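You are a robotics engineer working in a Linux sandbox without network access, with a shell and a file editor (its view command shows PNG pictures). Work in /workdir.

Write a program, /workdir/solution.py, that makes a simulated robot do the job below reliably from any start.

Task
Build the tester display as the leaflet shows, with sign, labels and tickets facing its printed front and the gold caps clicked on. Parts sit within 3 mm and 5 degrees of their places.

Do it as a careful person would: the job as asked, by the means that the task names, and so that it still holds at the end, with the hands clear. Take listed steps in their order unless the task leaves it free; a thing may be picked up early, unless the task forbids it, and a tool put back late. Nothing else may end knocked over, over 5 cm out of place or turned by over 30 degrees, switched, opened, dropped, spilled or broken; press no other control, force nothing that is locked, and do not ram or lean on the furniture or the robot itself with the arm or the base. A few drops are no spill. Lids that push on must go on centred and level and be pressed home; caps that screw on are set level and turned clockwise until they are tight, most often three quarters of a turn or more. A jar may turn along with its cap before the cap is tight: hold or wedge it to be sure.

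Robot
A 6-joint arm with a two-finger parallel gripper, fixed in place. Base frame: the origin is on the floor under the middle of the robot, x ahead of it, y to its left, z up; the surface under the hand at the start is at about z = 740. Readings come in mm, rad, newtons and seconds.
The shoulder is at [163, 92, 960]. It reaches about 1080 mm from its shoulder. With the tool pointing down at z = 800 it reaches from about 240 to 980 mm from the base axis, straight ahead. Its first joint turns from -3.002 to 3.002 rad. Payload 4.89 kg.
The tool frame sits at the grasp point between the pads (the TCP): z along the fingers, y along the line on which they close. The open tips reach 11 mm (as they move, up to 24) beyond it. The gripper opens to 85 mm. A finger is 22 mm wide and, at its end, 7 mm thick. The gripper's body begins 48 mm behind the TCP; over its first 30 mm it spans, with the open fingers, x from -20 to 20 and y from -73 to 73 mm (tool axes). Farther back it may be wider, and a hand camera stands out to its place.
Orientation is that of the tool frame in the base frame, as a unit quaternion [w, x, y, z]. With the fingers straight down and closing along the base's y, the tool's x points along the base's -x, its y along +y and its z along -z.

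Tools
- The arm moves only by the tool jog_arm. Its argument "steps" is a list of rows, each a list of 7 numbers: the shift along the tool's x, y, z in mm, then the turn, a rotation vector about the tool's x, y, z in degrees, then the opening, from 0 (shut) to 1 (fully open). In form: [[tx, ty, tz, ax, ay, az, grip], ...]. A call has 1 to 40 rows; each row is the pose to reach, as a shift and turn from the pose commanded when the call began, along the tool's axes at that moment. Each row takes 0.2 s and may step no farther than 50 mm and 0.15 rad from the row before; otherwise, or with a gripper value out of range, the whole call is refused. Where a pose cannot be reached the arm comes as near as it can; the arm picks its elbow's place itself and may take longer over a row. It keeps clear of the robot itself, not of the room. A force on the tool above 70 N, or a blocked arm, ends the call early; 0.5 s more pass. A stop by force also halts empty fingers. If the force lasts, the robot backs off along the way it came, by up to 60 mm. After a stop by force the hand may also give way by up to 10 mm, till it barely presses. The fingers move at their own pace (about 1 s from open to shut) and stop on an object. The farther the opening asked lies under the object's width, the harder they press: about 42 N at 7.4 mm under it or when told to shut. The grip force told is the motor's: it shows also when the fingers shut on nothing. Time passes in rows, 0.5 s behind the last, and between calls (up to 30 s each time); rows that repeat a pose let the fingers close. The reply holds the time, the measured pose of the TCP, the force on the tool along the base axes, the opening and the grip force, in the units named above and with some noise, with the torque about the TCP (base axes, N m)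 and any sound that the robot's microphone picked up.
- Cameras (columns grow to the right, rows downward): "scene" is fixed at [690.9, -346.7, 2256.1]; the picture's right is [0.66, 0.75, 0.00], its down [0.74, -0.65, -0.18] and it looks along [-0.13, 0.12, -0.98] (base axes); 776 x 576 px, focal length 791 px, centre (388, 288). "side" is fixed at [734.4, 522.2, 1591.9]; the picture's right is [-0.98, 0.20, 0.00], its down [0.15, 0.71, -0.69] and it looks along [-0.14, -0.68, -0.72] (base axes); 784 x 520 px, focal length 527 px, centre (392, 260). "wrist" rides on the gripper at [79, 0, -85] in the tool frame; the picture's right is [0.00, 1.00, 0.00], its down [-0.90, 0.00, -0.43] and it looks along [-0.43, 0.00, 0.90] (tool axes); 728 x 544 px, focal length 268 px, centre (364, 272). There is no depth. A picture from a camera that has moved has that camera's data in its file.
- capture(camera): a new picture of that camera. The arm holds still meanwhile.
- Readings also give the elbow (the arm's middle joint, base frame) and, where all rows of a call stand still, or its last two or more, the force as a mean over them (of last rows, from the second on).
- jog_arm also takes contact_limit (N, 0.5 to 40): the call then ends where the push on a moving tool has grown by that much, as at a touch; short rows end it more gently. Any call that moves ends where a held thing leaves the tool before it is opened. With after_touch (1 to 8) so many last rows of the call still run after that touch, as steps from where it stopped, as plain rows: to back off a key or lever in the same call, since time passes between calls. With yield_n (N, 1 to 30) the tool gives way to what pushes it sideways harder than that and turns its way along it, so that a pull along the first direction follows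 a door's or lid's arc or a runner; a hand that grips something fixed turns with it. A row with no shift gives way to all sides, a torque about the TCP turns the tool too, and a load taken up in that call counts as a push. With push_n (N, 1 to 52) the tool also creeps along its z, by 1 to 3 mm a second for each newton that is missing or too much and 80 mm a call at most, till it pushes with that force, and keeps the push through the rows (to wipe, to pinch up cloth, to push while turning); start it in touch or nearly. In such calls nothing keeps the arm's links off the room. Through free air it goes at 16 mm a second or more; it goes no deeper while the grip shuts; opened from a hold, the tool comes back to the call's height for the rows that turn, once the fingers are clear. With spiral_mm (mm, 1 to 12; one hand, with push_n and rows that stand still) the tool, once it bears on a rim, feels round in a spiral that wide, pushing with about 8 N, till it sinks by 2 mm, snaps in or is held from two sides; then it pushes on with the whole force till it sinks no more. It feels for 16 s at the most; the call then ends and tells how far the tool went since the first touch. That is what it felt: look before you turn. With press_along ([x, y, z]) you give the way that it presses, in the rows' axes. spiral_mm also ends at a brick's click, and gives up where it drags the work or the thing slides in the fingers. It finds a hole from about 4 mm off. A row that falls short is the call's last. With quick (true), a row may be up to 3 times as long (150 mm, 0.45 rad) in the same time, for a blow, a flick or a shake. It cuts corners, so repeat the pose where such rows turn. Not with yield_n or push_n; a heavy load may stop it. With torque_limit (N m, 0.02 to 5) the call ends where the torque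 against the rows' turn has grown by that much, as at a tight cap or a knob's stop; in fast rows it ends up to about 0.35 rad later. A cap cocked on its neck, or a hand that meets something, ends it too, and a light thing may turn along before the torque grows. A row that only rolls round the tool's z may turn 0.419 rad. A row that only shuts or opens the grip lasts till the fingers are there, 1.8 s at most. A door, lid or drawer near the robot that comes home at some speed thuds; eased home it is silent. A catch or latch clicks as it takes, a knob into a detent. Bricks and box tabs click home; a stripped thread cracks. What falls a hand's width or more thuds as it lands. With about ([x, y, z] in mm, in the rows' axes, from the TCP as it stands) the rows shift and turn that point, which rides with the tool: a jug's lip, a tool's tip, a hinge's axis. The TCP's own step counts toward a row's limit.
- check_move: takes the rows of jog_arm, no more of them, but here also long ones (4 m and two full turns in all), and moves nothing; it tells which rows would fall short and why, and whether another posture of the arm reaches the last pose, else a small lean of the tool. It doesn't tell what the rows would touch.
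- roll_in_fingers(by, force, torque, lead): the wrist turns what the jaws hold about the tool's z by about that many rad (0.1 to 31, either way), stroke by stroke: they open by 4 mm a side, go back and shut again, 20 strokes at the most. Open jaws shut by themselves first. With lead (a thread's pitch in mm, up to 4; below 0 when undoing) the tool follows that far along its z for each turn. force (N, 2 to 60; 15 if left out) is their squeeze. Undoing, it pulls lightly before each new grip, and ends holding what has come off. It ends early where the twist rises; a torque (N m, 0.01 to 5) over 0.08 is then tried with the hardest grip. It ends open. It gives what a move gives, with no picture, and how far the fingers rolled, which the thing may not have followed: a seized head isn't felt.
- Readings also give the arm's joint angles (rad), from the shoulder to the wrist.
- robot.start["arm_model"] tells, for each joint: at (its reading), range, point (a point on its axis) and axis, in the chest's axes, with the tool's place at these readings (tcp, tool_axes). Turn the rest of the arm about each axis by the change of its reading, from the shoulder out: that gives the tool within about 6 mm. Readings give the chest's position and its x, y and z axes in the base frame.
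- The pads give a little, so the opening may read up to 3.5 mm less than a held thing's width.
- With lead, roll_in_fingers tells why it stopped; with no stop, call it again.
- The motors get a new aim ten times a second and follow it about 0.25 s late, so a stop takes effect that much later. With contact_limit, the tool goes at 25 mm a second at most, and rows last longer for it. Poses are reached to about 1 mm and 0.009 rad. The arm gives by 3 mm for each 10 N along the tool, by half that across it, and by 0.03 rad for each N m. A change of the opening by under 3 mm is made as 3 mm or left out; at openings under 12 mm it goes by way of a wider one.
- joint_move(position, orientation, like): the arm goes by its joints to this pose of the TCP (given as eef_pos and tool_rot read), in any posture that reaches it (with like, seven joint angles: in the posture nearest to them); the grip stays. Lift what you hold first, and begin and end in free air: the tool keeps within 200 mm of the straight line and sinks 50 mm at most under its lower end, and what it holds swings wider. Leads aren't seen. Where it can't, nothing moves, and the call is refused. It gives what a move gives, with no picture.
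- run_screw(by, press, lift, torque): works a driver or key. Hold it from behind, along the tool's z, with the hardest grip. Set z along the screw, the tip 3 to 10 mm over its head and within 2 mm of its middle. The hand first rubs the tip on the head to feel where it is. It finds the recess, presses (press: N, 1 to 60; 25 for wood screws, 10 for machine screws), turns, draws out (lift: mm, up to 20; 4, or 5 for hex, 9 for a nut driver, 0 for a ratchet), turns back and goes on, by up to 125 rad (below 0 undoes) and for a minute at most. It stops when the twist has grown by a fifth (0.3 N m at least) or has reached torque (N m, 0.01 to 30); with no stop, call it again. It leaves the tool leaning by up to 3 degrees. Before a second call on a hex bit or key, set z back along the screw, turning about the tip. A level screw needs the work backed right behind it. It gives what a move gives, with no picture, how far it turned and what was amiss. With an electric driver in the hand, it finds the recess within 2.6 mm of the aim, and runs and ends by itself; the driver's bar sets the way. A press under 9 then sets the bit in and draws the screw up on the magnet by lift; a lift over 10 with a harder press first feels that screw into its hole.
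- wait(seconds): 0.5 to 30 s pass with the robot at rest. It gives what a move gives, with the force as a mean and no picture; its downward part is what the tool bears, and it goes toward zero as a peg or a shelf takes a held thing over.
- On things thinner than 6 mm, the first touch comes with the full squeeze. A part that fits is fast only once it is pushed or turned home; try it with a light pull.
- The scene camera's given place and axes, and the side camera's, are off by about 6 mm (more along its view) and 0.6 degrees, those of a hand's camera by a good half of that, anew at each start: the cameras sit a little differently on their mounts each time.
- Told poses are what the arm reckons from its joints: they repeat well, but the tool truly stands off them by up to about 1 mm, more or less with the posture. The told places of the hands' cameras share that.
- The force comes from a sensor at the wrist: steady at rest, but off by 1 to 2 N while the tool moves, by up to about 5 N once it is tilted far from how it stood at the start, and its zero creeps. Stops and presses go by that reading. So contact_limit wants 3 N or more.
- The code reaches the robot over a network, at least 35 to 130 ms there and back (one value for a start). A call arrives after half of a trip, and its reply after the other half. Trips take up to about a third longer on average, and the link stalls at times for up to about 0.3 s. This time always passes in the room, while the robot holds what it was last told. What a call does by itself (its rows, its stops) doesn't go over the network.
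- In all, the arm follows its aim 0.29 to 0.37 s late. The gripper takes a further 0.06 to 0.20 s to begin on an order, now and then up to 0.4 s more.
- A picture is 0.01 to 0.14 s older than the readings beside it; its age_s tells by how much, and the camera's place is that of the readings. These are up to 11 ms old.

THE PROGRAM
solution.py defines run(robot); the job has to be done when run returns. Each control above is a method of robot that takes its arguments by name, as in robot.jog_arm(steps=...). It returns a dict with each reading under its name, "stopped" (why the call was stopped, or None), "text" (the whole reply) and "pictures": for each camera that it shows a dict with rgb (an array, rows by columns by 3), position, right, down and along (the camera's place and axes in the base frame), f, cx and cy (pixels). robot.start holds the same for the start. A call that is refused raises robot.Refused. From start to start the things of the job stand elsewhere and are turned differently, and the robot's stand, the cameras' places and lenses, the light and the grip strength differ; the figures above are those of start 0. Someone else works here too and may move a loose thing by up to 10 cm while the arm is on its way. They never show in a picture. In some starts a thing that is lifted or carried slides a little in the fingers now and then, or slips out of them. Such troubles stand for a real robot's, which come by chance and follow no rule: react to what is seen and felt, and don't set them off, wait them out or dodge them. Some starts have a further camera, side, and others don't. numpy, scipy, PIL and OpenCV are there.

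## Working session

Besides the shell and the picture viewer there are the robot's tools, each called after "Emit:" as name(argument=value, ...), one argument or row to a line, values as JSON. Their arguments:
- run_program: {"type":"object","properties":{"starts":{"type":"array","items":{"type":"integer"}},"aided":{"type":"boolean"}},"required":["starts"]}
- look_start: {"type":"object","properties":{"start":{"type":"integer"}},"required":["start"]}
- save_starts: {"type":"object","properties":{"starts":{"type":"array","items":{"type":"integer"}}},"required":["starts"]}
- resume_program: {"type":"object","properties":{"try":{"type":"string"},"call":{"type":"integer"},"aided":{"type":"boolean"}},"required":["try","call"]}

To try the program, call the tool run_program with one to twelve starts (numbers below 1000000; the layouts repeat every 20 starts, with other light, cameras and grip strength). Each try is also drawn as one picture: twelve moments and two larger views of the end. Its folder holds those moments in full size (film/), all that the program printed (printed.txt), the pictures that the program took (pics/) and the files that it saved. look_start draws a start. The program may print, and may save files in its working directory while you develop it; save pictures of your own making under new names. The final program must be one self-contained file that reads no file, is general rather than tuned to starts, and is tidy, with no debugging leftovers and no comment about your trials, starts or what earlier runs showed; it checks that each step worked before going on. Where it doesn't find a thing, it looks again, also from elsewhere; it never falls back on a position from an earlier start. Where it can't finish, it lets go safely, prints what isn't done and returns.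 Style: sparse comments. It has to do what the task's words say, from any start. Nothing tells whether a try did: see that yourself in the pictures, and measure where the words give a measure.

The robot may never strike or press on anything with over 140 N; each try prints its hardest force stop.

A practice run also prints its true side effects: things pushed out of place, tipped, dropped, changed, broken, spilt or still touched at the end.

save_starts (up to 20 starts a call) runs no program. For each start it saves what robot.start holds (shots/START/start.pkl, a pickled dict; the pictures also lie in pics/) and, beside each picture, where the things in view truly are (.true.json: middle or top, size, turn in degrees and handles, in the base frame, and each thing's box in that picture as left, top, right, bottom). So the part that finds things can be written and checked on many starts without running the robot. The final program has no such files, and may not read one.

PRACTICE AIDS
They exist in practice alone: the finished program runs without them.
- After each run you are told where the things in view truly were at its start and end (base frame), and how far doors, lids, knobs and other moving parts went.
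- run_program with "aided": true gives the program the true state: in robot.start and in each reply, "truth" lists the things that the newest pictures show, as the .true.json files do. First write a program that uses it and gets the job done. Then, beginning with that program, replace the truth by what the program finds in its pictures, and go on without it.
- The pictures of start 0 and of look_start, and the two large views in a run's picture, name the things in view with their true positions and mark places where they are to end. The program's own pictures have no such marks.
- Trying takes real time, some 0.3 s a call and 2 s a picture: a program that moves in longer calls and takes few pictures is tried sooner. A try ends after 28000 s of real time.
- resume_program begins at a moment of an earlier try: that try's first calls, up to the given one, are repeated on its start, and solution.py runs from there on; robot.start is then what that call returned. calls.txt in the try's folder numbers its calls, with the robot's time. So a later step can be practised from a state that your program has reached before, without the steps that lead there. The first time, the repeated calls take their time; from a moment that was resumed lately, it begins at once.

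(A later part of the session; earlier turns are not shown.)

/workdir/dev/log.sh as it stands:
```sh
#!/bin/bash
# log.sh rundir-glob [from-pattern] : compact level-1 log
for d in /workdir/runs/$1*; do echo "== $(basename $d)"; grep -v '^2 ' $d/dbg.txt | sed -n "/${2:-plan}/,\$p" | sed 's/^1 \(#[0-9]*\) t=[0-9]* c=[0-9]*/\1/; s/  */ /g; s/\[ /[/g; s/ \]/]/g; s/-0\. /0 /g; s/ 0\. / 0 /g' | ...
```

```bash
cd /workdir; ls dev; wc dev/p*.py; ls runs | tail -20
```

```text
__pycache__
ba.py
blob_t.py
build.sh
cases.py
crop.py
descents.py
dims.py
ed.py
ev.sh
ev_t.py
exp.sh
find_t.py
h.py
hold_t.py
inject1.py
inject2.py
inject3.py
labels.py
leaf_t.py
lids.py
log.sh
m2.py
m3.py
m4.py
m5.py
marks_t.py
marks_t2.py
mont.py
np_t.py
old
old2
old3
old4
p1.py
p2.py
p3.py
p4.py
p5.py
p6.py
plans.py
rng.sh
search_t.py
self_t.py
sets.json
show.py
slides.py
surv_t.py
t.py
t1.py
t2.py
t3.py
t4.py
t5.py
t6.py
t7.py
tail.py
x0.pkl
x1.py
x2.py
x3.py
x4.py
   243   1196   9409 dev/p1.py
   222   1612  12078 dev/p2.py
   507   3367  27849 dev/p3.py
   180   1084   8760 dev/p4.py
   432   2655  22587 dev/p5.py
   730   4280  37360 dev/p6.py
    24     88   1387 dev/plans.py
  2338  14282 119430 total
019_start1
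019_start2
019_start3
019_start4
019_start5
019_start6
020_start107
020_start110
020_start112
020_start113
020_start115
020_start119
021_start120
021_start124
021_start128
021_start129
021_start131
021_start136
021_start137
021_start138
```

```bash
cd /workdir; cat dev/p6*.py
```

```text
# ---------------------------------------------------------------- building

SEARCH = [(0.0, 0.0)] + [(r * np.cos(a), r * np.sin(a)) for r, n in ((0.8, 6), (1.6, 10), (2.5, 12))
                         for a in np.arange(n) * 2 * np.pi / n]
STEEPEST = 62.0
PAD_SPOTS = ((11, 11), (7, 7), (4.5, 8), (3, 3), (1.7, 11), (1.35, 1.35))  # from a pad's end and lower side
SIGN_STAND = shift(y=-13.5)
UNSEEN, UNCLICKED = "isn't to be seen in its place", "hasn't clicked"


@dataclass
class Grasp:
    tool: np.ndarray            # the tool in the part's frame
    width: float
    opening: float
    cost: float = 0.0
    entry: np.ndarray = None    # the tool as its fingers begin to shut

    def __post_init__(self):
        self.entry = self.tool if self.entry is None else self.entry


@dataclass
class Goal:
    pose: np.ndarray
    depth: float = 0.0
    cost: float = 0.0
    spin: float = None  # for a part's own place: how it is turned there


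def rise_over(part, pose, tool):
    """The way out that takes the finger tips over the part."""
    tips = apply(tool, tip_reach(0) * UP)
    return float(np.clip(apply(pose, part.kind.shape.skin)[:, 2].max() - tips[2] + 12, 20, 80))


def grasps(part):
    """The ways to hold a part. A fallen one is taken aslant, with the corners of the pads if need be."""
    kind, margin = part.kind, part.kind.margins[0]
    for lean, (index, (x, height, inset)), (yaw, width) in itertools.product(
            kind.leans, enumerate(kind.grips), kind.widths.items()):
        tool = shift(x, 0, height) @ pointing_down(yaw, lean) @ shift(z=inset - tip_reach(width))
        yield Grasp(tool, width, width + margin, (lean < 0) / 2 + index / 2)
    for index, (centre, widths) in enumerate(kind.pinches if tilt(part.pose) > 6 else ()):
        for (yaw, width), lean in itertools.product(widths.items(), np.arange(-180, 180, 7.5)):
            pinch = centre @ pointing_down(yaw, lean)
            side, across, along = (part.pose @ pinch)[2, :3]
            if -along >= np.cos(np.radians(STEEPEST)) and abs(across) < (0.3 if kind.round else 0.6):
                for inset, aside in PAD_SPOTS:
                    tool = pinch @ shift(np.sign(side) * (11 - aside), 0, inset - tip_reach(width))
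                    if gap(apply(tool, hand_points(round(width + 4))), kind.shape.bulk, 1) >= 1:
                        cost = index + (11 - inset) / 4 + (11 - aside) / 10
                        yield Grasp(tool, width, width + min(margin, 14), cost)
    if kind is SIGN and part.fallen:
        yield from scoops(np.sign(part.pose[2, 1]))


def scoops(back_up):
    """Grasps of the lying sign in which one finger reaches under its top edge."""
    for yaw, x, roll, opening in itertools.product((90, -90), (0, 25, -25, 50, -50), (20, 35, 45, 55), (31, 21)):
        sine, cosine = np.sin(np.radians(roll)), np.cos(np.radians(roll))
        inset = min(25, (opening / 2 - 3 - 1.5 * cosine) / sine)
        depth = inset * cosine - 1.5 * sine
        top, hand = shift(x, 0, SIGN.shape.height), pointing_down(yaw) @ shift(z=-tip_reach(3))
        yield Grasp(top @ shift(z=-depth) @ hand, 3, opening, 4 + abs(x) / 20 + 60 / depth,
                    top @ shift(z=-inset) @ turn(x=-back_up * roll) @ hand)


class Planner(Surveyor):
    """Chooses how to take a part and where to take it."""

    def target(self, part):
        """Where a part belongs, going by the parts that take it."""
        if not part.hosts:
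            return self.base @ part.place
        seats = np.tile(part.place[:3, 3] + part.depth * UP, (len(part.hosts), 1))
        if len(seats) == 2:
            seats[:, 0] = [host.place[0, 3] for host in part.hosts]
        moved = np.array([apply(inv(self.base) @ host.pose @ inv(host.place), seat)
                          for host, seat in zip(part.hosts, seats)])
        across = moved[-1] - moved[0]
        return (self.base @ shift(*(moved - seats).mean(0)) @ part.place
                @ turn(z=np.degrees(np.arctan2(across[1], across[0]))))

    def awkwardness(self, tool, width, opening, rise, solids):
        """How tight it is for the hand to come to this pose and to leave it; inf if it can't."""
        stations = [shift(*h * way_out(tool)) @ tool for h in np.linspace(0, rise, 2 + int(rise / 22))]
        if not all(map(self.arm.reaches, (stations[0], stations[-1]))):
            return np.inf
        if gap(apply(tool, hand_points(round(width))), self.grounds(), 0) < -0.8:
            return np.inf
        room = 9.0
        for station in stations:
            room = self.clearance(station, opening, solids, room)
            if room < 1.2:
                return np.inf
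        return 30 / room - 30 / 9 + 150 * max(0, self.arm.posture(stations[-1]).stretch - 0.95)

    def ease(self, pose, choice, solids):
        """The cost of the handiest of some grasps on a part in a pose."""
        lowest = np.inf
        options = [(grasp.cost + slant(pose @ grasp.entry) / 16, grasp) for grasp in choice
                   if slant(pose @ grasp.entry) < STEEPEST]
        for cost, grasp in sorted(options, key=lambda option: option[0]):
            if cost < lowest:
                lowest = min(lowest, cost + self.awkwardness(pose @ grasp.entry, grasp.width, grasp.opening, 25, solids))
        return lowest

    def plan(self, part, goals, choice=None):
        """The handiest grasp that is clear both at the part and at one of the goals, with that goal."""
        held = part is self.held
        choice = choice or ([Grasp(inv(self.hold), self.grasp.width, 0)] if held else list(grasps(part)))
        solids, known = self.obstacles(part, BASE) + [BASE.solids[0].at(raised(self.base, -2))], {}
        first = part.pose @ np.array([grasp.entry for grasp in choice])
        last = np.array([goal.pose for goal in goals])[:, None] @ np.array([grasp.tool for grasp in choice])
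        costs = np.degrees(np.arccos(np.clip(-last[..., :3, 1] @ self.base[:3, 0], -1, 1))) / 90
        costs += [grasp.cost for grasp in choice]
        costs += [[goal.cost + norm(untwist(inv(part.pose) @ goal.pose)[3:]) / 200] for goal in goals]
        for ends in [last] if held else [first, last]:
            angles = slant(ends)
            costs += np.where(angles > STEEPEST, np.inf, angles / 16 + (angles / 40) ** 2)
            costs += 6 * ends[..., 2, 1] ** 2

        def tightness(pose, tool, width, opening, least):
            key = (np.rint(tool * 20).astype(int).tobytes(), width, opening)
            if key not in known:
                known[key] = self.awkwardness(tool, width, opening, max(least, rise_over(part, pose, tool)), solids)
            return known[key]

        best, lowest = None, np.inf
        for i, j in zip(*np.unravel_index(np.argsort(costs, None), costs.shape)):
            goal, grasp, cost = goals[i], choice[j], costs[i, j]
            if cost >= lowest:
                break
            if not held:
                cost += tightness(part.pose, first[j], grasp.width, grasp.opening, 0)
            if cost < lowest:
                shortfalls = (0, 2.5) if goal.depth and part.fallen else (0,)
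                cost += min(4 * short + tightness(goal.pose, raised(last[i, j], short), grasp.width,
                                                  grasp.width + part.kind.margins[1], goal.depth + 18)
                            for short in shortfalls)
            if cost < lowest:
                best, lowest = (grasp, goal), cost
        if best: dbg("plan", part.name, "width", best[0].width, "slants", slant(part.pose @ best[0].entry), slant(best[1].pose @ best[0].tool), "yaw", yaw_and_swing(inv(self.base) @ best[1].pose @ best[0].tool)[0], "goal", best[1].spin, untwist(inv(self.mat) @ best[1].pose).round(), lowest)  #dbg
        else: dbg("no plan", part.name, len(goals))  #dbg
        return best

    def free_spots(self, part):
        """Places on the mat with room to set a part down, the roomiest first."""
        x, y = grid_of(np.array(MAT_SIZE) / 2 - 45, 20)
        points = apply(self.mat, np.c_[x.ravel(), y.ravel(), np.full(x.size, 10)])
        room = np.min([solid.distance(points) for solid in self.obstacles(part)], axis=0)
        worth = np.minimum(room, 75) - 0.03 * norm(points - part.pose[:3, 3], axis=1) - 0.05 * y.ravel()
        worth[room < norm(part.kind.shape.skin[:, :2], axis=1).max() * (0.3 if part.kind is SHELF else 1) + 6] = -np.inf
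        found = []
        while len(found) < 5 and worth.max() > -np.inf:
            found.append(points[worth.argmax()])
            worth[norm(points - found[-1], axis=1) < 50] = -np.inf
        return [standing(point - 10 * UP, heading(self.base)) for point in found]

    def ledges(self, sign):
        """Where the fallen sign can lie on the base with room for a finger under its top edge."""
        back_up, solids, goals = np.sign(sign.pose[2, 1]), self.obstacles(sign), []
        lying = shift(z=1.5) @ turn(x=90) @ turn(z=90 - 90 * back_up) @ shift(z=20 - SIGN.shape.height)
        sides = (0, BASE.size[1]), (90, BASE.size[0]), (-90, BASE.size[0])
        for (yaw, across), along in itertools.product(sides, range(-60, 61, 20)):
            pose = self.base @ turn(z=yaw) @ shift(along, -across / 2) @ lying
            goals.append(Goal(pose, 0, self.ease(pose, scoops(back_up), solids) + abs(along) / 30))
        return goals

    def beds(self, part, spots):
        """Where a fallen part can lie on the mat, the cheaper the more room there is to stand it up."""
        shape, up, solids = part.kind.shape, part.pose[2, :3], self.obstacles(part)
        upper = np.degrees(np.arctan2(up[0], -up[1])) * part.kind.round
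        sides = [turn(x=-90) @ turn(z=spin - upper) @ shift(*-shape.middle) for spin in (0, 90, 180, 270)]
        heights = [-apply(side, shape.skin)[:, 2].min() for side in sides]
        sides = [raised(side, height) for side, height in zip(sides, heights)
                 if height < 1.2 * min(heights) and side[2, :3] @ up > -0.3 + 0.6 * (abs(up[2]) < 0.5)]
        goals = []
        for spot, yaw in itertools.product(spots, range(-180, 180, 30)):
            bed = spot @ turn(z=yaw)
            tools = [bed @ shift(0, shape.height / 3, 12) @ pointing_down(*hand) @ shift(z=-tip_reach(40))
                     for hand in ((0, -35), (180, 45))]
            cost = 40 + sum(min(12, self.awkwardness(tool, 40, 60, 30, solids)) for tool in tools)
            goals += [Goal(bed @ side, 0, cost) for side in sides]
        return goals

    def resting_places(self, part):
        """Where a part can wait: in its rack, upright on the mat or, if it has fallen, lying more handily."""
        kind, spots = part.kind, self.free_spots(part)
        goals = self.beds(part, spots) if part.fallen else []
        if kind is SIGN and part.fallen:
            goals += self.ledges(part)
        if part.home is not None:
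            goals += [Goal(part.home @ turn(z=spin), kind.rack[2] - RACK_FLOOR, spin / 90) for spin in (0, 180)]
        for (rank, spot), yaw in itertools.product(enumerate(spots), range(-180, 180, 30)):
            cost = 4 + rank + abs(yaw) / (100 if part.fallen else 15)
            goals.append(Goal(spot @ turn(z=yaw), 0, cost + 20 * (kind in (SIGN, TICKET))))
        racks, others = self.racks(), self.things(part, BASE)
        base = [BASE.solids[0].at(self.base)]
        return [goal for goal in goals if gap(skin := apply(goal.pose, kind.shape.skin), others, 1) >= 1
                and (goal.depth or gap(skin, others + racks, 4) >= 4 and gap(skin + 5 * UP, base, 4) >= 4)]

    def next_move(self, part):
        """A grasp and a goal: the part's own place or, failing that, one from which it is handier to take."""
        found, choice = None, list(grasps(part))
        if part.kind is SIGN and tilt(part.pose) > 8:
            found = self.plan(part, [Goal(self.base @ SIGN_STAND, spin=0)], choice)
        elif not (part.fallen and part.kind.round):
            found = self.plan(part, [Goal(self.target(part) @ turn(z=spin), part.depth, spin=spin)
                                     for spin in part.kind.spins], choice)
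        goals = [] if found else self.resting_places(part)
        return self.plan(part, goals, choice) if goals else found

    def fingertips_at(self, part, point, stroke=np.zeros(3)):
        """The handiest pose in which the shut finger tips come down to a point and can make a stroke."""
        solids, options = self.obstacles(part, BASE) + [BASE.solids[0].at(raised(self.base, -2))], []
        for lean, yaw in itertools.product(range(0, 51, 10), range(-180, 180, 30)):
            tool = frame((self.base @ pointing_down(yaw, lean))[:3, :3])
            tool = shift(*point - apply(tool, (10 * (lean > 0), 0, tip_reach(0)))) @ tool
            cost = max(self.awkwardness(shift(*share * stroke) @ tool, 0, 0, 25, solids) for share in (0, 0.5, 1))
            if gap(apply(raised(tool, 4), hand_points(0)), part.solids(), 1) >= 1:
                options.append((cost + lean / 8 + abs(yaw) / 200, tool))
        cost, tool = min(options, key=lambda option: option[0], default=(np.inf, None))
        if cost == np.inf:
            raise NoWay(f"the hand can't get at the {part.name}")
        return tool

    def nudges(self, part):
        """Strokes that bring a part into the open, the best first: from where, by how much, whether on its top."""
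        shape, solids, options = part.kind.shape, self.obstacles(part), []
        middle, skin = apply(part.pose, shape.middle), apply(part.pose, shape.skin)
        fence = solids + [block(2000, 200, -99, 99, 0, -MAT_SIZE[1] / 2 - 100).at(self.mat)]
        choice = [grasp for grasp in grasps(part) if slant(part.pose @ grasp.entry) < 25][::1 + 2 * part.kind.round]

        def outside(way, distance):
            points = middle + np.arange(0, shape.radius + 20, 0.5)[:, None] * way
            return points[np.argmax(shape.distance(apply(inv(part.pose), points)) > distance)]

        for angle, length in itertools.product(range(0, 360, 20), (20, 50)):
            way = turn(z=angle)[:3, 0]
            rooms = [gap(skin + share * length * way + 2.5 * UP, fence, 25) for share in (0, 0.3, 0.65, 1)]
            if min(rooms) > min(rooms[0], 2) - 0.7:
                cost = min(20, self.ease(shift(*length * way) @ part.pose, choice, solids)) - rooms[-1] / 5
                cost += self.rng.uniform(0, 3)
                options.append((cost, np.r_[outside(-way, 17)[:2], skin[:, 2].min() + 1], (length + 6) * way, False))
                rolls = part.kind.round and part.fallen and abs(way @ part.pose[:3, 2]) < 0.5
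                if rolls or skin[:, 2].min() > self.mat[2, 3] + 3:
                    options.append((cost + 2, outside(UP, 0), length * way, True))
        return [option[1:] for option in sorted(options, key=lambda option: option[0])]


class Builder(Planner):
    """Takes the parts one by one, seats them, checks them, and puts right what has gone wrong."""

    def __init__(self, robot):
        super().__init__(robot)
< truncated lines 258-395 >
...     sunk = 0 if part.kind in (SIGN, CAP, SHELF) else part.depth + 0.5
        return fit(part.kind.shape, part.pose, views, (span, span, span, tipping, tipping, 0), loose,
                   blockers=self.things(part) + hiding, floor=part.pose[2, 3] + sunk if sunk else -np.inf)

    def line_up(self, part, spin, doubt):
        """Holds the part over its place and looks at both. Returns the place."""
        aside = shift(y=-60, z=12) if part.kind is SIGN else shift()
        for _ in range(3):
            self.travel(raised(self.target(part) @ aside @ turn(z=spin) @ inv(self.hold), part.depth + 18))
            view = self.look()
            slid = self.feel_hold(view)
            if part.kind.round:
                angle = untwist(inv(part.pose) @ self.facing(part, part.pose, [view]))[5]
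                if part.kind in (POT, TESTER): dbg("in hand facing", angle)  #dbg
                self.hold = self.hold @ turn(z=angle * (abs(angle) < 20))
            self.follow_base([view])
            for host in part.hosts:
                pose, share = self.seen_in_place(host, [view], 1.0 * (host.kind is SHELF))
                dbg("host", host.name, untwist(inv(self.base @ host.place) @ pose), share, level=1 + (not doubt))  #dbg
                host.pose = pose if share > 0.5 and (doubt or host.kind is SHELF) else self.base @ host.place
            target = self.target(part) @ turn(z=spin)
            if slid < 3:
                return target
            if part.kind is SIGN:
                self.regrip_sign()
            elif not self.plan(part, [Goal(target, part.depth)]):
                break
        raise Trouble(f"the {part.name} has slid in the fingers")

    def height_over(self, target):
        return (self.arm.pose @ self.hold)[2, 3] - target[2, 3]

    def seat(self, target, depth, offsets):
        """Lowers the held part into a hole, trying beside it where it meets the rim."""
        arm, kind, rim = self.arm, self.held.kind, depth
        above = raised(target @ inv(self.hold), rim + 3)
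        arm.glide(raised(above, max(0.0, (arm.aim - above)[2, 3])))
        if arm.advance((above - arm.aim)[:3, 3], 4):
            offsets = ()
        for dx, dy in offsets:
            arm.settle(raised(target @ shift(dx, dy) @ inv(self.hold), rim + 3))
            arm.advance(-(depth + 10) * UP, 4, 1.5 if kind.squeeze < 5 else 3)
            sunk = rim - self.height_over(target)
            dbg("descent", (dx, dy), depth - sunk, arm.reply["force"], arm.reply.get("heard"))  #dbg
            if 2.5 < sunk < depth - 1.2 and kind is not CAP:
                arm.advance(-(depth - sunk + 6) * UP, 10, 2)
                sunk = rim - self.height_over(target)
                dbg("push", depth - sunk, arm.reply["force"])  #dbg
            if sunk > max(3.5, depth - 6):
                return True
            arm.glide(raised(arm.aim, max(0.0, sunk) + 3), 10)
            rim -= sunk * (abs(sunk) < 2.5)
        arm.glide(raised(arm.aim, 15), 10)
        return False

    def seat_sign(self, sign, target):
        """Dips one tab into its groove, leans that post aside a little, and swings the other tab in."""
        arm = self.arm

        def tipped(x, z, angle):
            return target @ shift(x, 0, sign.depth + z) @ turn(y=-angle) @ inv(self.hold)

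        arm.glide(raised(arm.aim, 24))
        arm.glide(tipped(0, 42, 0))
        arm.settle(tipped(2.3, 40, 6))
        arm.jog([arm.aim] * 3)
        free = np.array(arm.reply["moment"])
        for pose in (tipped(2.3, 1.7, 6), tipped(-2.5, 1.7, 6), tipped(-1.9, -9, 0), tipped(0, -14, 0)):
            stopped = arm.jog(between(arm.aim, pose, 4, 1), contact_limit=4)
            torque = (arm.reply["moment"] - free) @ target[:3, 1]
            dbg("sign entry", bool(stopped), self.height_over(target), arm.reply["force"], torque)  #dbg
            if stopped or abs(torque) > 0.16:
                break
        else:
            arm.advance((raised(self.base @ sign.place @ inv(self.hold), -9) - arm.aim)[:3, 3], 7)
            dbg("sign down", self.height_over(target), arm.reply["force"])  #dbg
            if self.height_over(target) < 8:
                return True
        arm.glide(raised(arm.aim, sign.depth + 45 - self.height_over(target)), 10)
        return False

    def install(self, part, spin):
        """Puts the held part in its place."""
        self.arm.snapped = False
        for attempt, offsets in enumerate((SEARCH[:7], SEARCH[:17], SEARCH)):
            if part.kind is SIGN and (attempt or tilt(part.pose) > 8):
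                self.regrip_sign()
            target = self.line_up(part, spin, attempt > 0)
            dbg_state(self, "inspected " + part.name)  #dbg
            if self.seat_sign(part, target) if part.kind is SIGN else self.seat(target, part.depth, offsets):
                break
        else:
            raise Trouble(f"the {part.name} doesn't go in")
        if part.kind is CAP and not self.arm.snapped:
            self.arm.advance(-14 * UP, 24, 2)
            dbg("click", self.arm.reply.get("heard"), self.arm.reply["force"])  #dbg
        part.done, part.clicked = True, self.arm.snapped
        self.let_go(target @ turn(z=-spin))

    def set_down(self, goal):
        """Puts the held part in its rack or on the mat. Tells whether it did."""
        arm = self.arm
        self.travel(raised(goal.pose @ inv(self.hold), goal.depth + 20))
        with contextlib.suppress(Trouble):
            self.feel_hold(self.look())
        if goal.depth:
            if not self.seat(goal.pose, goal.depth, SEARCH[:17]):
                return False
        else:
            arm.glide(raised(goal.pose @ inv(self.hold), 20))
            arm.advance(-34 * UP, 3, 3)
        dbg("set down", self.height_over(goal.pose))  #dbg
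        self.let_go(goal.pose)
        return True

    def put_away(self):
        """Sets down what the fingers hold, wherever that can be done."""
        goals = self.resting_places(self.held)
        while goals and (found := self.plan(self.held, goals)):
            if self.set_down(found[1]):
                return
            goals = [goal for goal in goals if not goal.depth]
        for spot in self.free_spots(self.held)[:1]:
            with contextlib.suppress(NoWay):
                self.travel(self.within_reach(raised(spot, 60 + self.held.kind.shape.height) @ pointing_down()))
        self.arm.advance(-320 * UP, 3, 8)
        self.let_go(self.arm.pose @ self.hold)

    def nudge(self, part):
        """Pushes or rolls a part that the fingers can't get round into the open, with their shut tips."""
        arm = self.arm
        for point, stroke, on_top in self.nudges(part):
            with contextlib.suppress(NoWay):
                tool = self.fingertips_at(part, point, stroke)
                break
        else:
            raise Trouble(f"the hand can't get at the {part.name}")
        dbg("nudge", apply(inv(self.mat), point), stroke @ self.mat[:3, :3], on_top, slant(tool))  #dbg
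        arm.grip(0)
        self.travel(raised(tool, 22))
        touched = arm.advance(-25 * UP, 3, 3)
        if on_top:
            arm.press(4, stroke)
        else:
            arm.settle(raised(arm.pose, 0.6 * touched))
            arm.advance(stroke, 7)
            arm.glide(shift(*25 * UP - 3 * unit(stroke)) @ arm.aim, 10)
        part.pose = shift(*stroke) @ part.pose

    def move(self, part):
        """Takes a part to its place, or a step nearer to that."""
        found = self.approach(part, self.next_move)
        if found is None:
            self.nudge(part)
        else:
            grasp, goal = found
            self.close_on(part, grasp)
            self.lift()
            if goal.spin is not None:
                return self.install(part, goal.spin)
            if not self.set_down(goal):
                self.put_away()
        pose, share = self.look_closely(part, apply(part.pose, part.kind.shape.middle))
        if share > 0.6:
            part.pose = pose
        else:
            part.lose()

    def press_cap(self, cap):
        """Presses a cap home from above with the shut finger tips."""
        arm = self.arm
        on_top = self.fingertips_at(cap, apply(cap.pose, CAP.shape.height * UP))
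        self.travel(raised(on_top, 22))
        arm.grip(0)
        arm.snapped = False
        for force in (32, 50):
            if not cap.clicked:
                arm.settle(raised(on_top, 6))
                arm.advance(-12 * UP, 4, 3)
                arm.press(force)
                cap.clicked = arm.snapped
                dbg("top press", force, cap.clicked, untwist(inv(on_top) @ arm.pose))  #dbg

    def straighten(self, sign):
        """Takes hold of the seated sign and brings it, and the posts with it, back to the middle."""
        place = self.base @ sign.place
        found = self.approach(sign, lambda part: self.plan(part, [Goal(place)]))
        if found:
            self.close_on(sign, found[0])
            try:
                self.arm.settle(raised(place, (sign.pose - place)[2, 3]) @ inv(self.hold))
            finally:
                self.let_go(place)
            for part in self.parts:
                if part.done and part.kind in (POST, CAP):
                    part.pose = self.base @ part.place

    def fault(self, part, views, enough=0.45):
        """What the views show to be wrong with a seated part, or None."""
        pose, share = self.seen_in_place(part, views, 1.5)
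        if share < enough:
            dbg("UNSEEN", part.name, share)  #dbg
            return UNSEEN
        part.pose = self.facing(part, pose, views)
        off = inv(self.base @ part.place) @ part.pose
        dbg("SEEN", part.name, untwist(off), share, len(views))  #dbg
        if part.kind is CAP and not part.clicked:
            return UNCLICKED
        if norm(apply(off, part.kind.shape.middle) - part.kind.shape.middle) > 2.4 or tilt(off) > 3.5:
            return "isn't quite in its place"
        if part.kind.spins is not ANY_WAY and min(abs(wrap(heading(off) - s)) for s in part.kind.spins) > 3:
            return "doesn't face the front"
        return None

    def examine(self, part):
        """A seated part's fault, going by a glance or, if that leaves a doubt, by views from three sides."""
        if part.kind is not SIGN:
            fault = self.fault(part, [self.look()], part.kind.plain + 0.05)
            if fault in (None, UNCLICKED):
                return fault
        middle = apply(part.pose, part.kind.shape.middle)
        views = self.look_from([(middle, 130 + part.kind.shape.radius, yaw, 35) for yaw in (-45, 0, 45)])
        self.follow_base(views)
        return self.fault(part, views)

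    def mend(self, part, fault):
        sign = self.part_of(SIGN)
        pinned = any(other.done and (part in other.hosts or other.kind is CAP and part is sign)
                     for other in self.parts)
        if fault is UNCLICKED:
            self.press_cap(part)
        elif part.kind in (POST, SIGN, CAP) and sign.done and fault is not UNSEEN:
            self.straighten(sign)
        elif not pinned and not part.clicked:
            part.done = False
            if fault is UNSEEN:
                part.lose()

    def free_hand(self):
        arm = self.arm
        part = self.held
        if part and arm.holds():
            self.put_away()
            return part.lose()
        if part:
            self.held = None
            part.lose(arm.pose @ self.hold)
        clear = raised(arm.aim, 45)
        if arm.reaches(clear):
            arm.advance(45 * way_out(arm.aim), 10, 15)

    def see_to(self, part):
        """Works at a part until it sits in its place and looks right, as far as that can be done."""
        mended, troubles = 0, collections.Counter()
        for _ in range(20):
            try:
                if self.upset or part.pose is None:
                    self.free_hand()
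                    self.arm.grip(FULL_OPENING)
                    self.survey_again()
                    self.upset = False
                self.arm.jog([self.arm.aim])  #dbg
                dbg_state(self, "before " + part.name)  #dbg
                if part.pose is None:
                    raise Trouble(f"the {part.name} isn't to be found")
                if not part.done:
                    self.move(part)
                    continue
                part.flaw = self.examine(part)
                if part.flaw is None or mended == 2:
                    return
                print(f"The {part.name} {part.flaw}.")
                mended += 1
                self.mend(part, part.flaw)
            except Trouble as trouble:
                dbg("TROUBLE", trouble)  #dbg
                print(f"At the {part.name}: {str(trouble)[:70]}.")
                self.upset = True
                troubles[str(trouble)] += 1
                if troubles[str(trouble)] == 4:
                    break
        raise Trouble(f"the {part.name} can't be put in its place")

    def front_views(self):
        stations = [(-110, 20, 60, 230, -30, 35), (0, 71, 170, 260, 0, 35), (0, -20, 40, 230, 0, 40),
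                    (110, 20, 60, 230, 30, 35), (0, 0, 60, 330, 0, 15)]
        views = self.look_from([(apply(self.base, s[:3]), *s[3:]) for s in stations])
        self.follow_base(views)
        return views

    def build(self):
        if "resume" in _S: _load(self, _S["resume"])  #dbg
        for attempts_left in (2, 1, 0):
            if self.surveyed: break  #dbg
            try:
                self.survey()
                break
            except Trouble:
                if not attempts_left:
                    raise
        for part in self.parts:
            if part.done: continue  #dbg
            self.see_to(part)
        self.arm.grip(FULL_OPENING)
        for _ in range(2):
            views = self.front_views()
            doubtful = [part for part in self.parts if self.fault(part, views)]
            for part in doubtful:
                self.see_to(part)
            if not doubtful:
                break

    def finish(self):
        """Lets go safely, takes the hand clear, and tells what isn't done."""
        if self.base is not None:
            with contextlib.suppress(Trouble):
                self.free_hand()
            with contextlib.suppress(Trouble):
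                self.arm.grip(FULL_OPENING)
                clear = self.vantage(self.base[:3, 3], 420, 0, 20)
                if clear is not None:
                    self.travel(clear)
        wanting = [f"the {part.name} {part.flaw if part.done else 'is not in its place'}"
                   for part in self.parts if part.flaw or not part.done]
        print("Not done: " + "; ".join(wanting) + "." if wanting else "The display is built.")


def run(robot):
    builder = Builder(robot)
    _S["builder"] = builder  #dbg
    try:
        builder.build()
    except Trouble as trouble:
        print(f"Stopped: {trouble}.")
    finally:
        builder.finish()
```

```bash
cd /workdir; sed -n 255,398p dev/p6.py
```

```text
    def __init__(self, robot):
        super().__init__(robot)
        self.grasp = None
        self.upset = False

    def approach(self, part, choose):
        """Brings the hand over a part and makes sure of where that is. Returns choose's grasp and goal."""
        arm = self.arm
        for _ in range(4):
            found = choose(part)
            if found is None:
                return None
            grasp, before = found[0], part.pose
            if abs(arm.opening - grasp.opening) > 3:
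                arm.grip(grasp.opening)
            tool = before @ grasp.entry
            over = shift(*rise_over(part, before, tool) * way_out(tool)) @ tool
            views = []
            if part.kind in (SIGN, TICKET) and not part.fallen:
                self.travel(self.within_reach(shift(*15 * UP - 60 * self.base[:3, 1]) @ over))
                views.append(self.look())
            self.travel(over)
            views.append(self.look())
            pose, share = self.refit(part, before, views, 5)
            dbg("hover", untwist(inv(before) @ pose), share)  #dbg
            if share < (0.45 if part.doubted else part.kind.plain):
                part.doubted = True
                part.lose()
                raise Trouble(f"the {part.name} isn't where it was")
            part.pose = self.facing(part, pose, views)
            change = untwist(inv(before) @ part.pose)
            if part.kind in (POT, TESTER): dbg("facing", change[5])  #dbg
            if norm(change[:3]) < 4 and norm(change[3:]) < 7:
                self.mind_neighbours(part, views)
                return found
        raise Trouble(f"the {part.name} doesn't stand still")

    def mind_neighbours(self, part, views):
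        for other in self.standing_about(part):
            if not other.done and other.kind is not CUP and norm((other.pose - part.pose)[:2, 3]) < 170:
                share = colour_share(other, other.pose, views, self.things(other) + self.racks())
                dbg("neighbour", other.name, share, level=1 + (share > 0.4))  #dbg
                if share < 0.1 and not other.doubted:
                    other.doubted = True
                    raise Trouble(f"the {other.name} isn't where it was")

    def close_on(self, part, grasp):
        arm, tool = self.arm, part.pose @ grasp.entry
        out, rise = way_out(tool), rise_over(part, part.pose, tool)
        over, short = shift(*rise * out) @ tool, 0.0
        arm.settle(shift(*(rise - 8) * out) @ tool)
        flat = gap(apply(tool, hand_points(round(grasp.width))), self.grounds(), 1) < 1
        if arm.advance(-(rise - 8 + 5 * flat) * out, 6, 2 if flat else 5):
            growth = (tip_reach(grasp.opening) - tip_reach(grasp.width)) * tool[2, 2]
            short = (arm.pose - tool)[:3, 3] @ out + (growth if flat else 0.5)
            dbg("touched", short, flat, growth, arm.reply["force"])  #dbg
            if short > 3:
                arm.glide(over)
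                raise Trouble(f"the fingers met something at the {part.name}")
        arm.settle(shift(*short * out) @ tool)
        error = untwist(inv(arm.pose) @ tool) * (1, 0, 1, 0, 1, 0)
        arm.grip(grasp.width - part.kind.squeeze)
        dbg("gripped", arm.width, arm.reply["force"], untwist(inv(tool) @ arm.pose))  #dbg
        widest = grasp.width + 1.5 if grasp.entry is grasp.tool else grasp.opening - 3
        if not max(1.2, grasp.width - 4.5) < arm.width < widest:
            arm.grip(grasp.opening)
            arm.glide(over)
            raise Trouble(f"the fingers missed the {part.name}")
        self.held, self.hold, self.grasp = part, twist(error) @ inv(grasp.tool), grasp

    def lift(self):
        arm, low = self.arm, self.arm.aim
        way = 36 * way_out(low) if self.grasp.entry is self.grasp.tool else 80 * UP
        try:
            arm.glide(shift(*way) @ low, 10)
        except Trouble:
            if arm.holds():
                arm.advance((low - arm.aim)[:3, 3], 3)
                self.let_go(self.held.pose)
            raise

    def let_go(self, pose):
        arm, part = self.arm, self.held
        part.pose, self.held = pose, None
        arm.grip(max(arm.width, self.grasp.width) + part.kind.margins[1])
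        out = way_out(arm.aim)
        rise = rise_over(part, pose, arm.pose) + max(0.0, (arm.pose - arm.aim)[:3, 3] @ out)
        arm.glide(shift(*rise * out) @ arm.aim, 10)

    def feel_hold(self, view):
        """Updates how the part sits in the fingers. Tells by how much it has slid."""
        part, before = self.held, view.tool @ self.hold
        shape, tips = part.kind.shape, tip_reach(self.arm.width)
        up, across = way_out(view.tool), view.tool[:3, 1]
        axes = frame(np.c_[np.cross(across, up), across, up], apply(view.tool, (tips - 10) * UP))
        pads = apply(view.tool, spots((-10, 0, 10), [0], tips - np.arange(1, 37, 5)))
        swing = 0.4 if slant(view.tool) < 25 or part.kind is SIGN else 2.0

        def tried(penalty, drop, span, loose):
            pose, share = fit(shape, shift(*-drop * up) @ before, [view], span, loose, axes)
            share *= shape.distance(apply(inv(pose), pads)).min() < 0
            return share * min(1.0, 0.5 + colour_share(part, pose, [view])) - penalty, share, pose

        found = [tried(0, 0, np.zeros(6), (0.6, 0.4, 0.6, 0.4, swing, 0.4))]
        found += [tried(0.05 + abs(drop) / 400, drop, (0, 0, 4, 0, 0, 0), (0.6, 0.4, 4, 0.4, swing, 0.4))
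                  for drop in (-4, 4, 12, 20, 28)]
        found.append(tried(0.3 / (1 + swing / 2), 0, (6, 0, 12, 0, 6 + 6 * swing, 0), (9, 0.4, 9, 0.4, 15, 0.4)))
        _, share, pose = max(found, key=lambda f: f[0])
        dbg("in hand", untwist(inv(axes) @ pose @ inv(before) @ axes), [f[0] for f in found], self.arm.width)  #dbg
        if share < 0.35 or not -4.5 < self.arm.width - self.grasp.width < 2.5:
            raise Trouble(f"the {part.name} isn't in the fingers as it should be")
        self.hold, part.pose = inv(view.tool) @ pose, pose
        change = untwist(inv(before) @ pose)
        return max(norm(change[:3]), norm(change[3:5]))

    def regrip_sign(self):
        """Stands the held sign on the base, where it levels itself, and takes hold of it anew."""
        arm, sign, stand, old = self.arm, self.held, self.base @ SIGN_STAND, self.grasp
        self.travel(raised(stand @ old.tool, 55))
        arm.advance(-70 * UP, 7, 3)
        dbg("sign stands", self.height_over(stand), arm.reply["force"], arm.reply["moment"])  #dbg
        sign.pose = stand
        choice = [grasp for grasp in grasps(sign) if grasp.tool[:3, 1] @ old.tool[:3, 1] > 0]
        found = self.plan(sign, [Goal(self.target(sign), sign.depth)], choice)
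        self.grasp = found[0] if found else choice[0]
        arm.grip(13)
        arm.settle(stand @ self.grasp.tool)
        arm.grip(0)
        view = self.look()
        pose, share = fit(SIGN.shape, stand, [view], (7, 0, 0, 0, 0, 0), (7, 0.6, 0.4, 0.6, 0.2, 0.4),
                          stand @ shift(z=65))
        dbg("regripped", untwist(inv(stand) @ pose), share, arm.width)  #dbg
        self.hold = inv(view.tool) @ pose
        self.lift()

    def seen_in_place(self, part, views, span=0.0):
        tipping = {POST: 2.6, SUPPORT: 2.0}.get(part.kind, 0)
        loose = [0.3 + span] * 2 + [0.5 + span] + [0.5 + tipping] * 2 + [0 if part.kind.round else 1]
        hiding = self.held.solids() if self.held else []
        sunk = 0 if part.kind in (SIGN, CAP, SHELF) else part.depth + 0.5
        return fit(part.kind.shape, part.pose, views, (span, span, span, tipping, tipping, 0), loose,
                   blockers=self.things(part) + hiding, floor=part.pose[2, 3] + sunk if sunk else -np.inf)
```

```bash
cd /workdir; cat dev/ev.sh; cat dev/inject3.py; cat dev/tail.py | head -150
```

```text
#!/bin/bash
# ev.sh rundir [from-pattern] : only the eventful lines
W=${W:-140} /workdir/dev/log.sh $1 "${2:-INJECT}" | grep -E "^==|INJECT|TROUBLE|GAVE|PRINT The|searched|blobs|nudge|no plan|goal None|set down|touched|UNSEEN|again${X:+|$X}"
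MAX_CALLS = 1400
INJECT = {
 120: [("right post", .25), ("left support", .6), ("pink tester", .7), ("purple tester", .25), ("green ticket", .6)],
 124: [("sign", .25), ("right support", .7), ("teal tester", .45), ("blue pot", .5), ("steel cup", .6)],
 128: [("left cap", .55), ("left support", .45), ("orange tester", .55), ("green pot", .65), ("brown ticket", .55)],
 129: [("left post", .7), ("right cap", .3), ("pink tester", .55), ("purple tester", .7), ("brown pot", .35)],
 131: [("sign", .55), ("shelf", .6), ("teal tester", .3), ("orange tester", .7), ("blue ticket", .35)],
 136: [("right cap", .7), ("right support", .3), ("pink tester", .25), ("teal tester", .7), ("steel cup", .3)],
 137: [("right post", .55), ("left support", .75), ("orange tester", .4), ("blue pot", .3), ("green ticket", .25)],
 138: [("sign", .7), ("right support", .55), ("purple tester", .45), ("green pot", .3), ("blue ticket", .7)],
}


# ---- debugging trailer
import os as _os, pickle as _pickle, time as _time, traceback as _tb
np.set_printoptions(precision=2, suppress=True, linewidth=220)
_S = {"calls": 0, "time": 0.0, "views": [], "file": None}


def _fmt(a):
    if isinstance(a, (float, np.floating)):
        return f"{a:.2f}"
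    if isinstance(a, (list, tuple)):
        return "[" + " ".join(_fmt(x) for x in a) + "]"
    return str(a)


def dbg(*a, level=1):
    if _S["file"] is None:
        _S["file"] = open("dbg.txt", "a")
    _S["file"].write(f"{level} #{_S['calls']} t={_S['time']:.0f} c={_time.process_time():.0f} " + " ".join(_fmt(x) for x in a) + "\n")
    _S["file"].flush()


_print = print
if __name__ != "__main__":
    def print(*a):
        dbg("PRINT", *a)
        if str(a[0]).startswith(("The display", "Not done", "Stopped", "Trace")):
            _print(str(a[0])[:200])


def dbg_view(view):
    _os.makedirs("views", exist_ok=True)
    d = dict(view.__dict__)
    d["rgb"] = np.clip(view.rgb, 0, 255).astype(np.uint8)
    d["blockers"] = [(s.half, s.round, s.pose) for s in view.blockers]
    _pickle.dump(d, open(f"views/{_S['calls']:04d}.pkl", "wb"))


_PF = ("pose", "home", "last_seen", "doubted", "done", "clicked", "flaw")


def _dump(b):
    return dict(leaflet=b.leaflet, mat=b.mat, base=b.base, error=b.error, surveyed=b.surveyed, upset=b.upset,
                balance=b.balance, mounts=b.mounts, held=b.held and b.held.name, hold=b.hold,
                grasp=b.grasp and (b.grasp.tool, b.grasp.width, b.grasp.opening),
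                parts={p.name: {k: getattr(p, k) for k in _PF} for p in b.parts}, aim=b.arm.aim, opening=b.arm.opening,
                start={k: v for k, v in _S["start"].items() if k != "pictures"}, calls=_S["calls"])


def _load(b, d):
    b.mat, b.base, b.error, b.balance, b.mounts, b.hold = (d[k] for k in ("mat", "base", "error", "balance", "mounts", "hold"))
    b.surveyed, b.upset = d.get("surveyed", True), d.get("upset", False)
    b.leaflet = d.get("leaflet")
    b.grasp = d.get("grasp") and Grasp(*(*d["grasp"], 40)[:3])
    racks = [p[:3, 3] for h, r, p in d.get("racks", [])]
    b.parts = [p for p in b.parts if p.name in d["parts"]]
    for p in b.parts:
        v = d["parts"][p.name]
            p.__dict__.update(v)
        else:
            p.pose, p.done = v
            p.clicked = p.done and p.kind is CAP
            old = [q for h, r, q in d["racks"] if p.kind.rack and np.allclose(2 * h, p.kind.rack)]
            if old:
                q = old[[o.name for o in b.parts if o.kind is p.kind].index(p.name)]
                p.home = standing((*q[:2, 3], b.mat[2, 3] + RACK_FLOOR), heading(q))
        if p.name == d["held"]:
            b.held = p
    b.arm.aim, b.arm.opening, b.extra = d["aim"], d["opening"], d.get("extra")


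def dbg_state(b, name, **extra):
    _os.makedirs("states", exist_ok=True)
    _pickle.dump(dict(_dump(b), extra=extra), open(f"states/{_S['calls']:04d}_{name.replace(' ', '_')}.pkl", "wb"))


class _Spy:
    def __init__(self, robot):
        self._r, self.start, self.Refused = robot, robot.start, robot.Refused

    def __getattr__(self, name):
        def call(**k):
            _S["calls"] += 1
            if _S["calls"] - _S["first"] == MAX_CALLS:
                raise RuntimeError("too many calls")
            b, todo = _S.get("builder"), _S.get("inject", [])
            hit = [t for t in todo if b and b.held and t[0] == b.held.name]
            if hit and name == "jog_arm" and len(k["steps"]) >= 8 and any(f.name == "travel" for f in _tb.extract_stack()):
                todo.remove(hit[0])
                rows, g = k["steps"], k["steps"][0][6]
                n = max(1, min(len(rows) - 2, int(hit[0][1] * len(rows))))
                wide = min(1.0, (b.arm.width + 12) / 85)
                self._r.jog_arm(steps=rows[:n] + [row[:6] + [wide] for row in rows[n:n + 2]])
                r = dict(self._r.jog_arm(steps=[[0, 0, 0, 0, 0, 0, wide]] * 3 + [[0, 0, 0, 0, 0, 0, g]]), stopped="injected drop")
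                _S["calls"] += 1
                dbg("INJECTED", hit[0][0], untwist(inv(b.mat) @ b.arm.pose))
                return r
            r = getattr(self._r, name)(**k)
            if "time" in r:
                _S["time"] = r["time"]
            if r.get("truth"):
                _S["truth"] = r["truth"]
                if name == "capture":
                    _os.makedirs("truth", exist_ok=True)
                    _pickle.dump(r["truth"], open(f"truth/{_S['calls']:04d}.pkl", "wb"))
            if name != "capture":
                open("texts.txt", "a").write(f"#{_S['calls']} {r['text']}\n")
            return r
        return call


_run = run
INJECT = {}
MAX_CALLS = 1300
ONLY = False


def run(robot):
    spy = _Spy(robot)
    _S["start"] = dict(robot.start)
    _S["inject"] = list(INJECT.get(int(_os.getcwd().split("start")[-1]), []))
    if INJECT:
        see_to = Builder.see_to

        def lenient(self, part):
            wanted = [p for p in self.parts if p.name in dict(mine)]
            if ONLY and not (part in wanted or any(part in p.hosts or any(part in h.hosts for h in p.hosts) for p in wanted)):
                return
            try:
                see_to(self, part)
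            except Trouble as t:
                dbg("GAVE UP", t)
                if any(part in other.hosts for other in self.parts):
                    raise
                self.parts = [p for p in self.parts if p is not part]
        fault, mine = Builder.fault, list(_S["inject"])
        Builder.fault = lambda self, part, *a: fault(self, part, *a) if part.done else None
        Builder.see_to = lenient
    if RESUME:
        d = _pickle.load(open(RESUME, "rb"))
        _S["calls"], _S["resume"] = d["calls"], d
        _S["start"] = spy.start = {**d["start"], **robot.start}
    _S["first"] = _S["calls"]
    try:
        _run(spy)
    except Exception:
        dbg(_tb.format_exc())
        _print(_tb.format_exc()[-300:])
```

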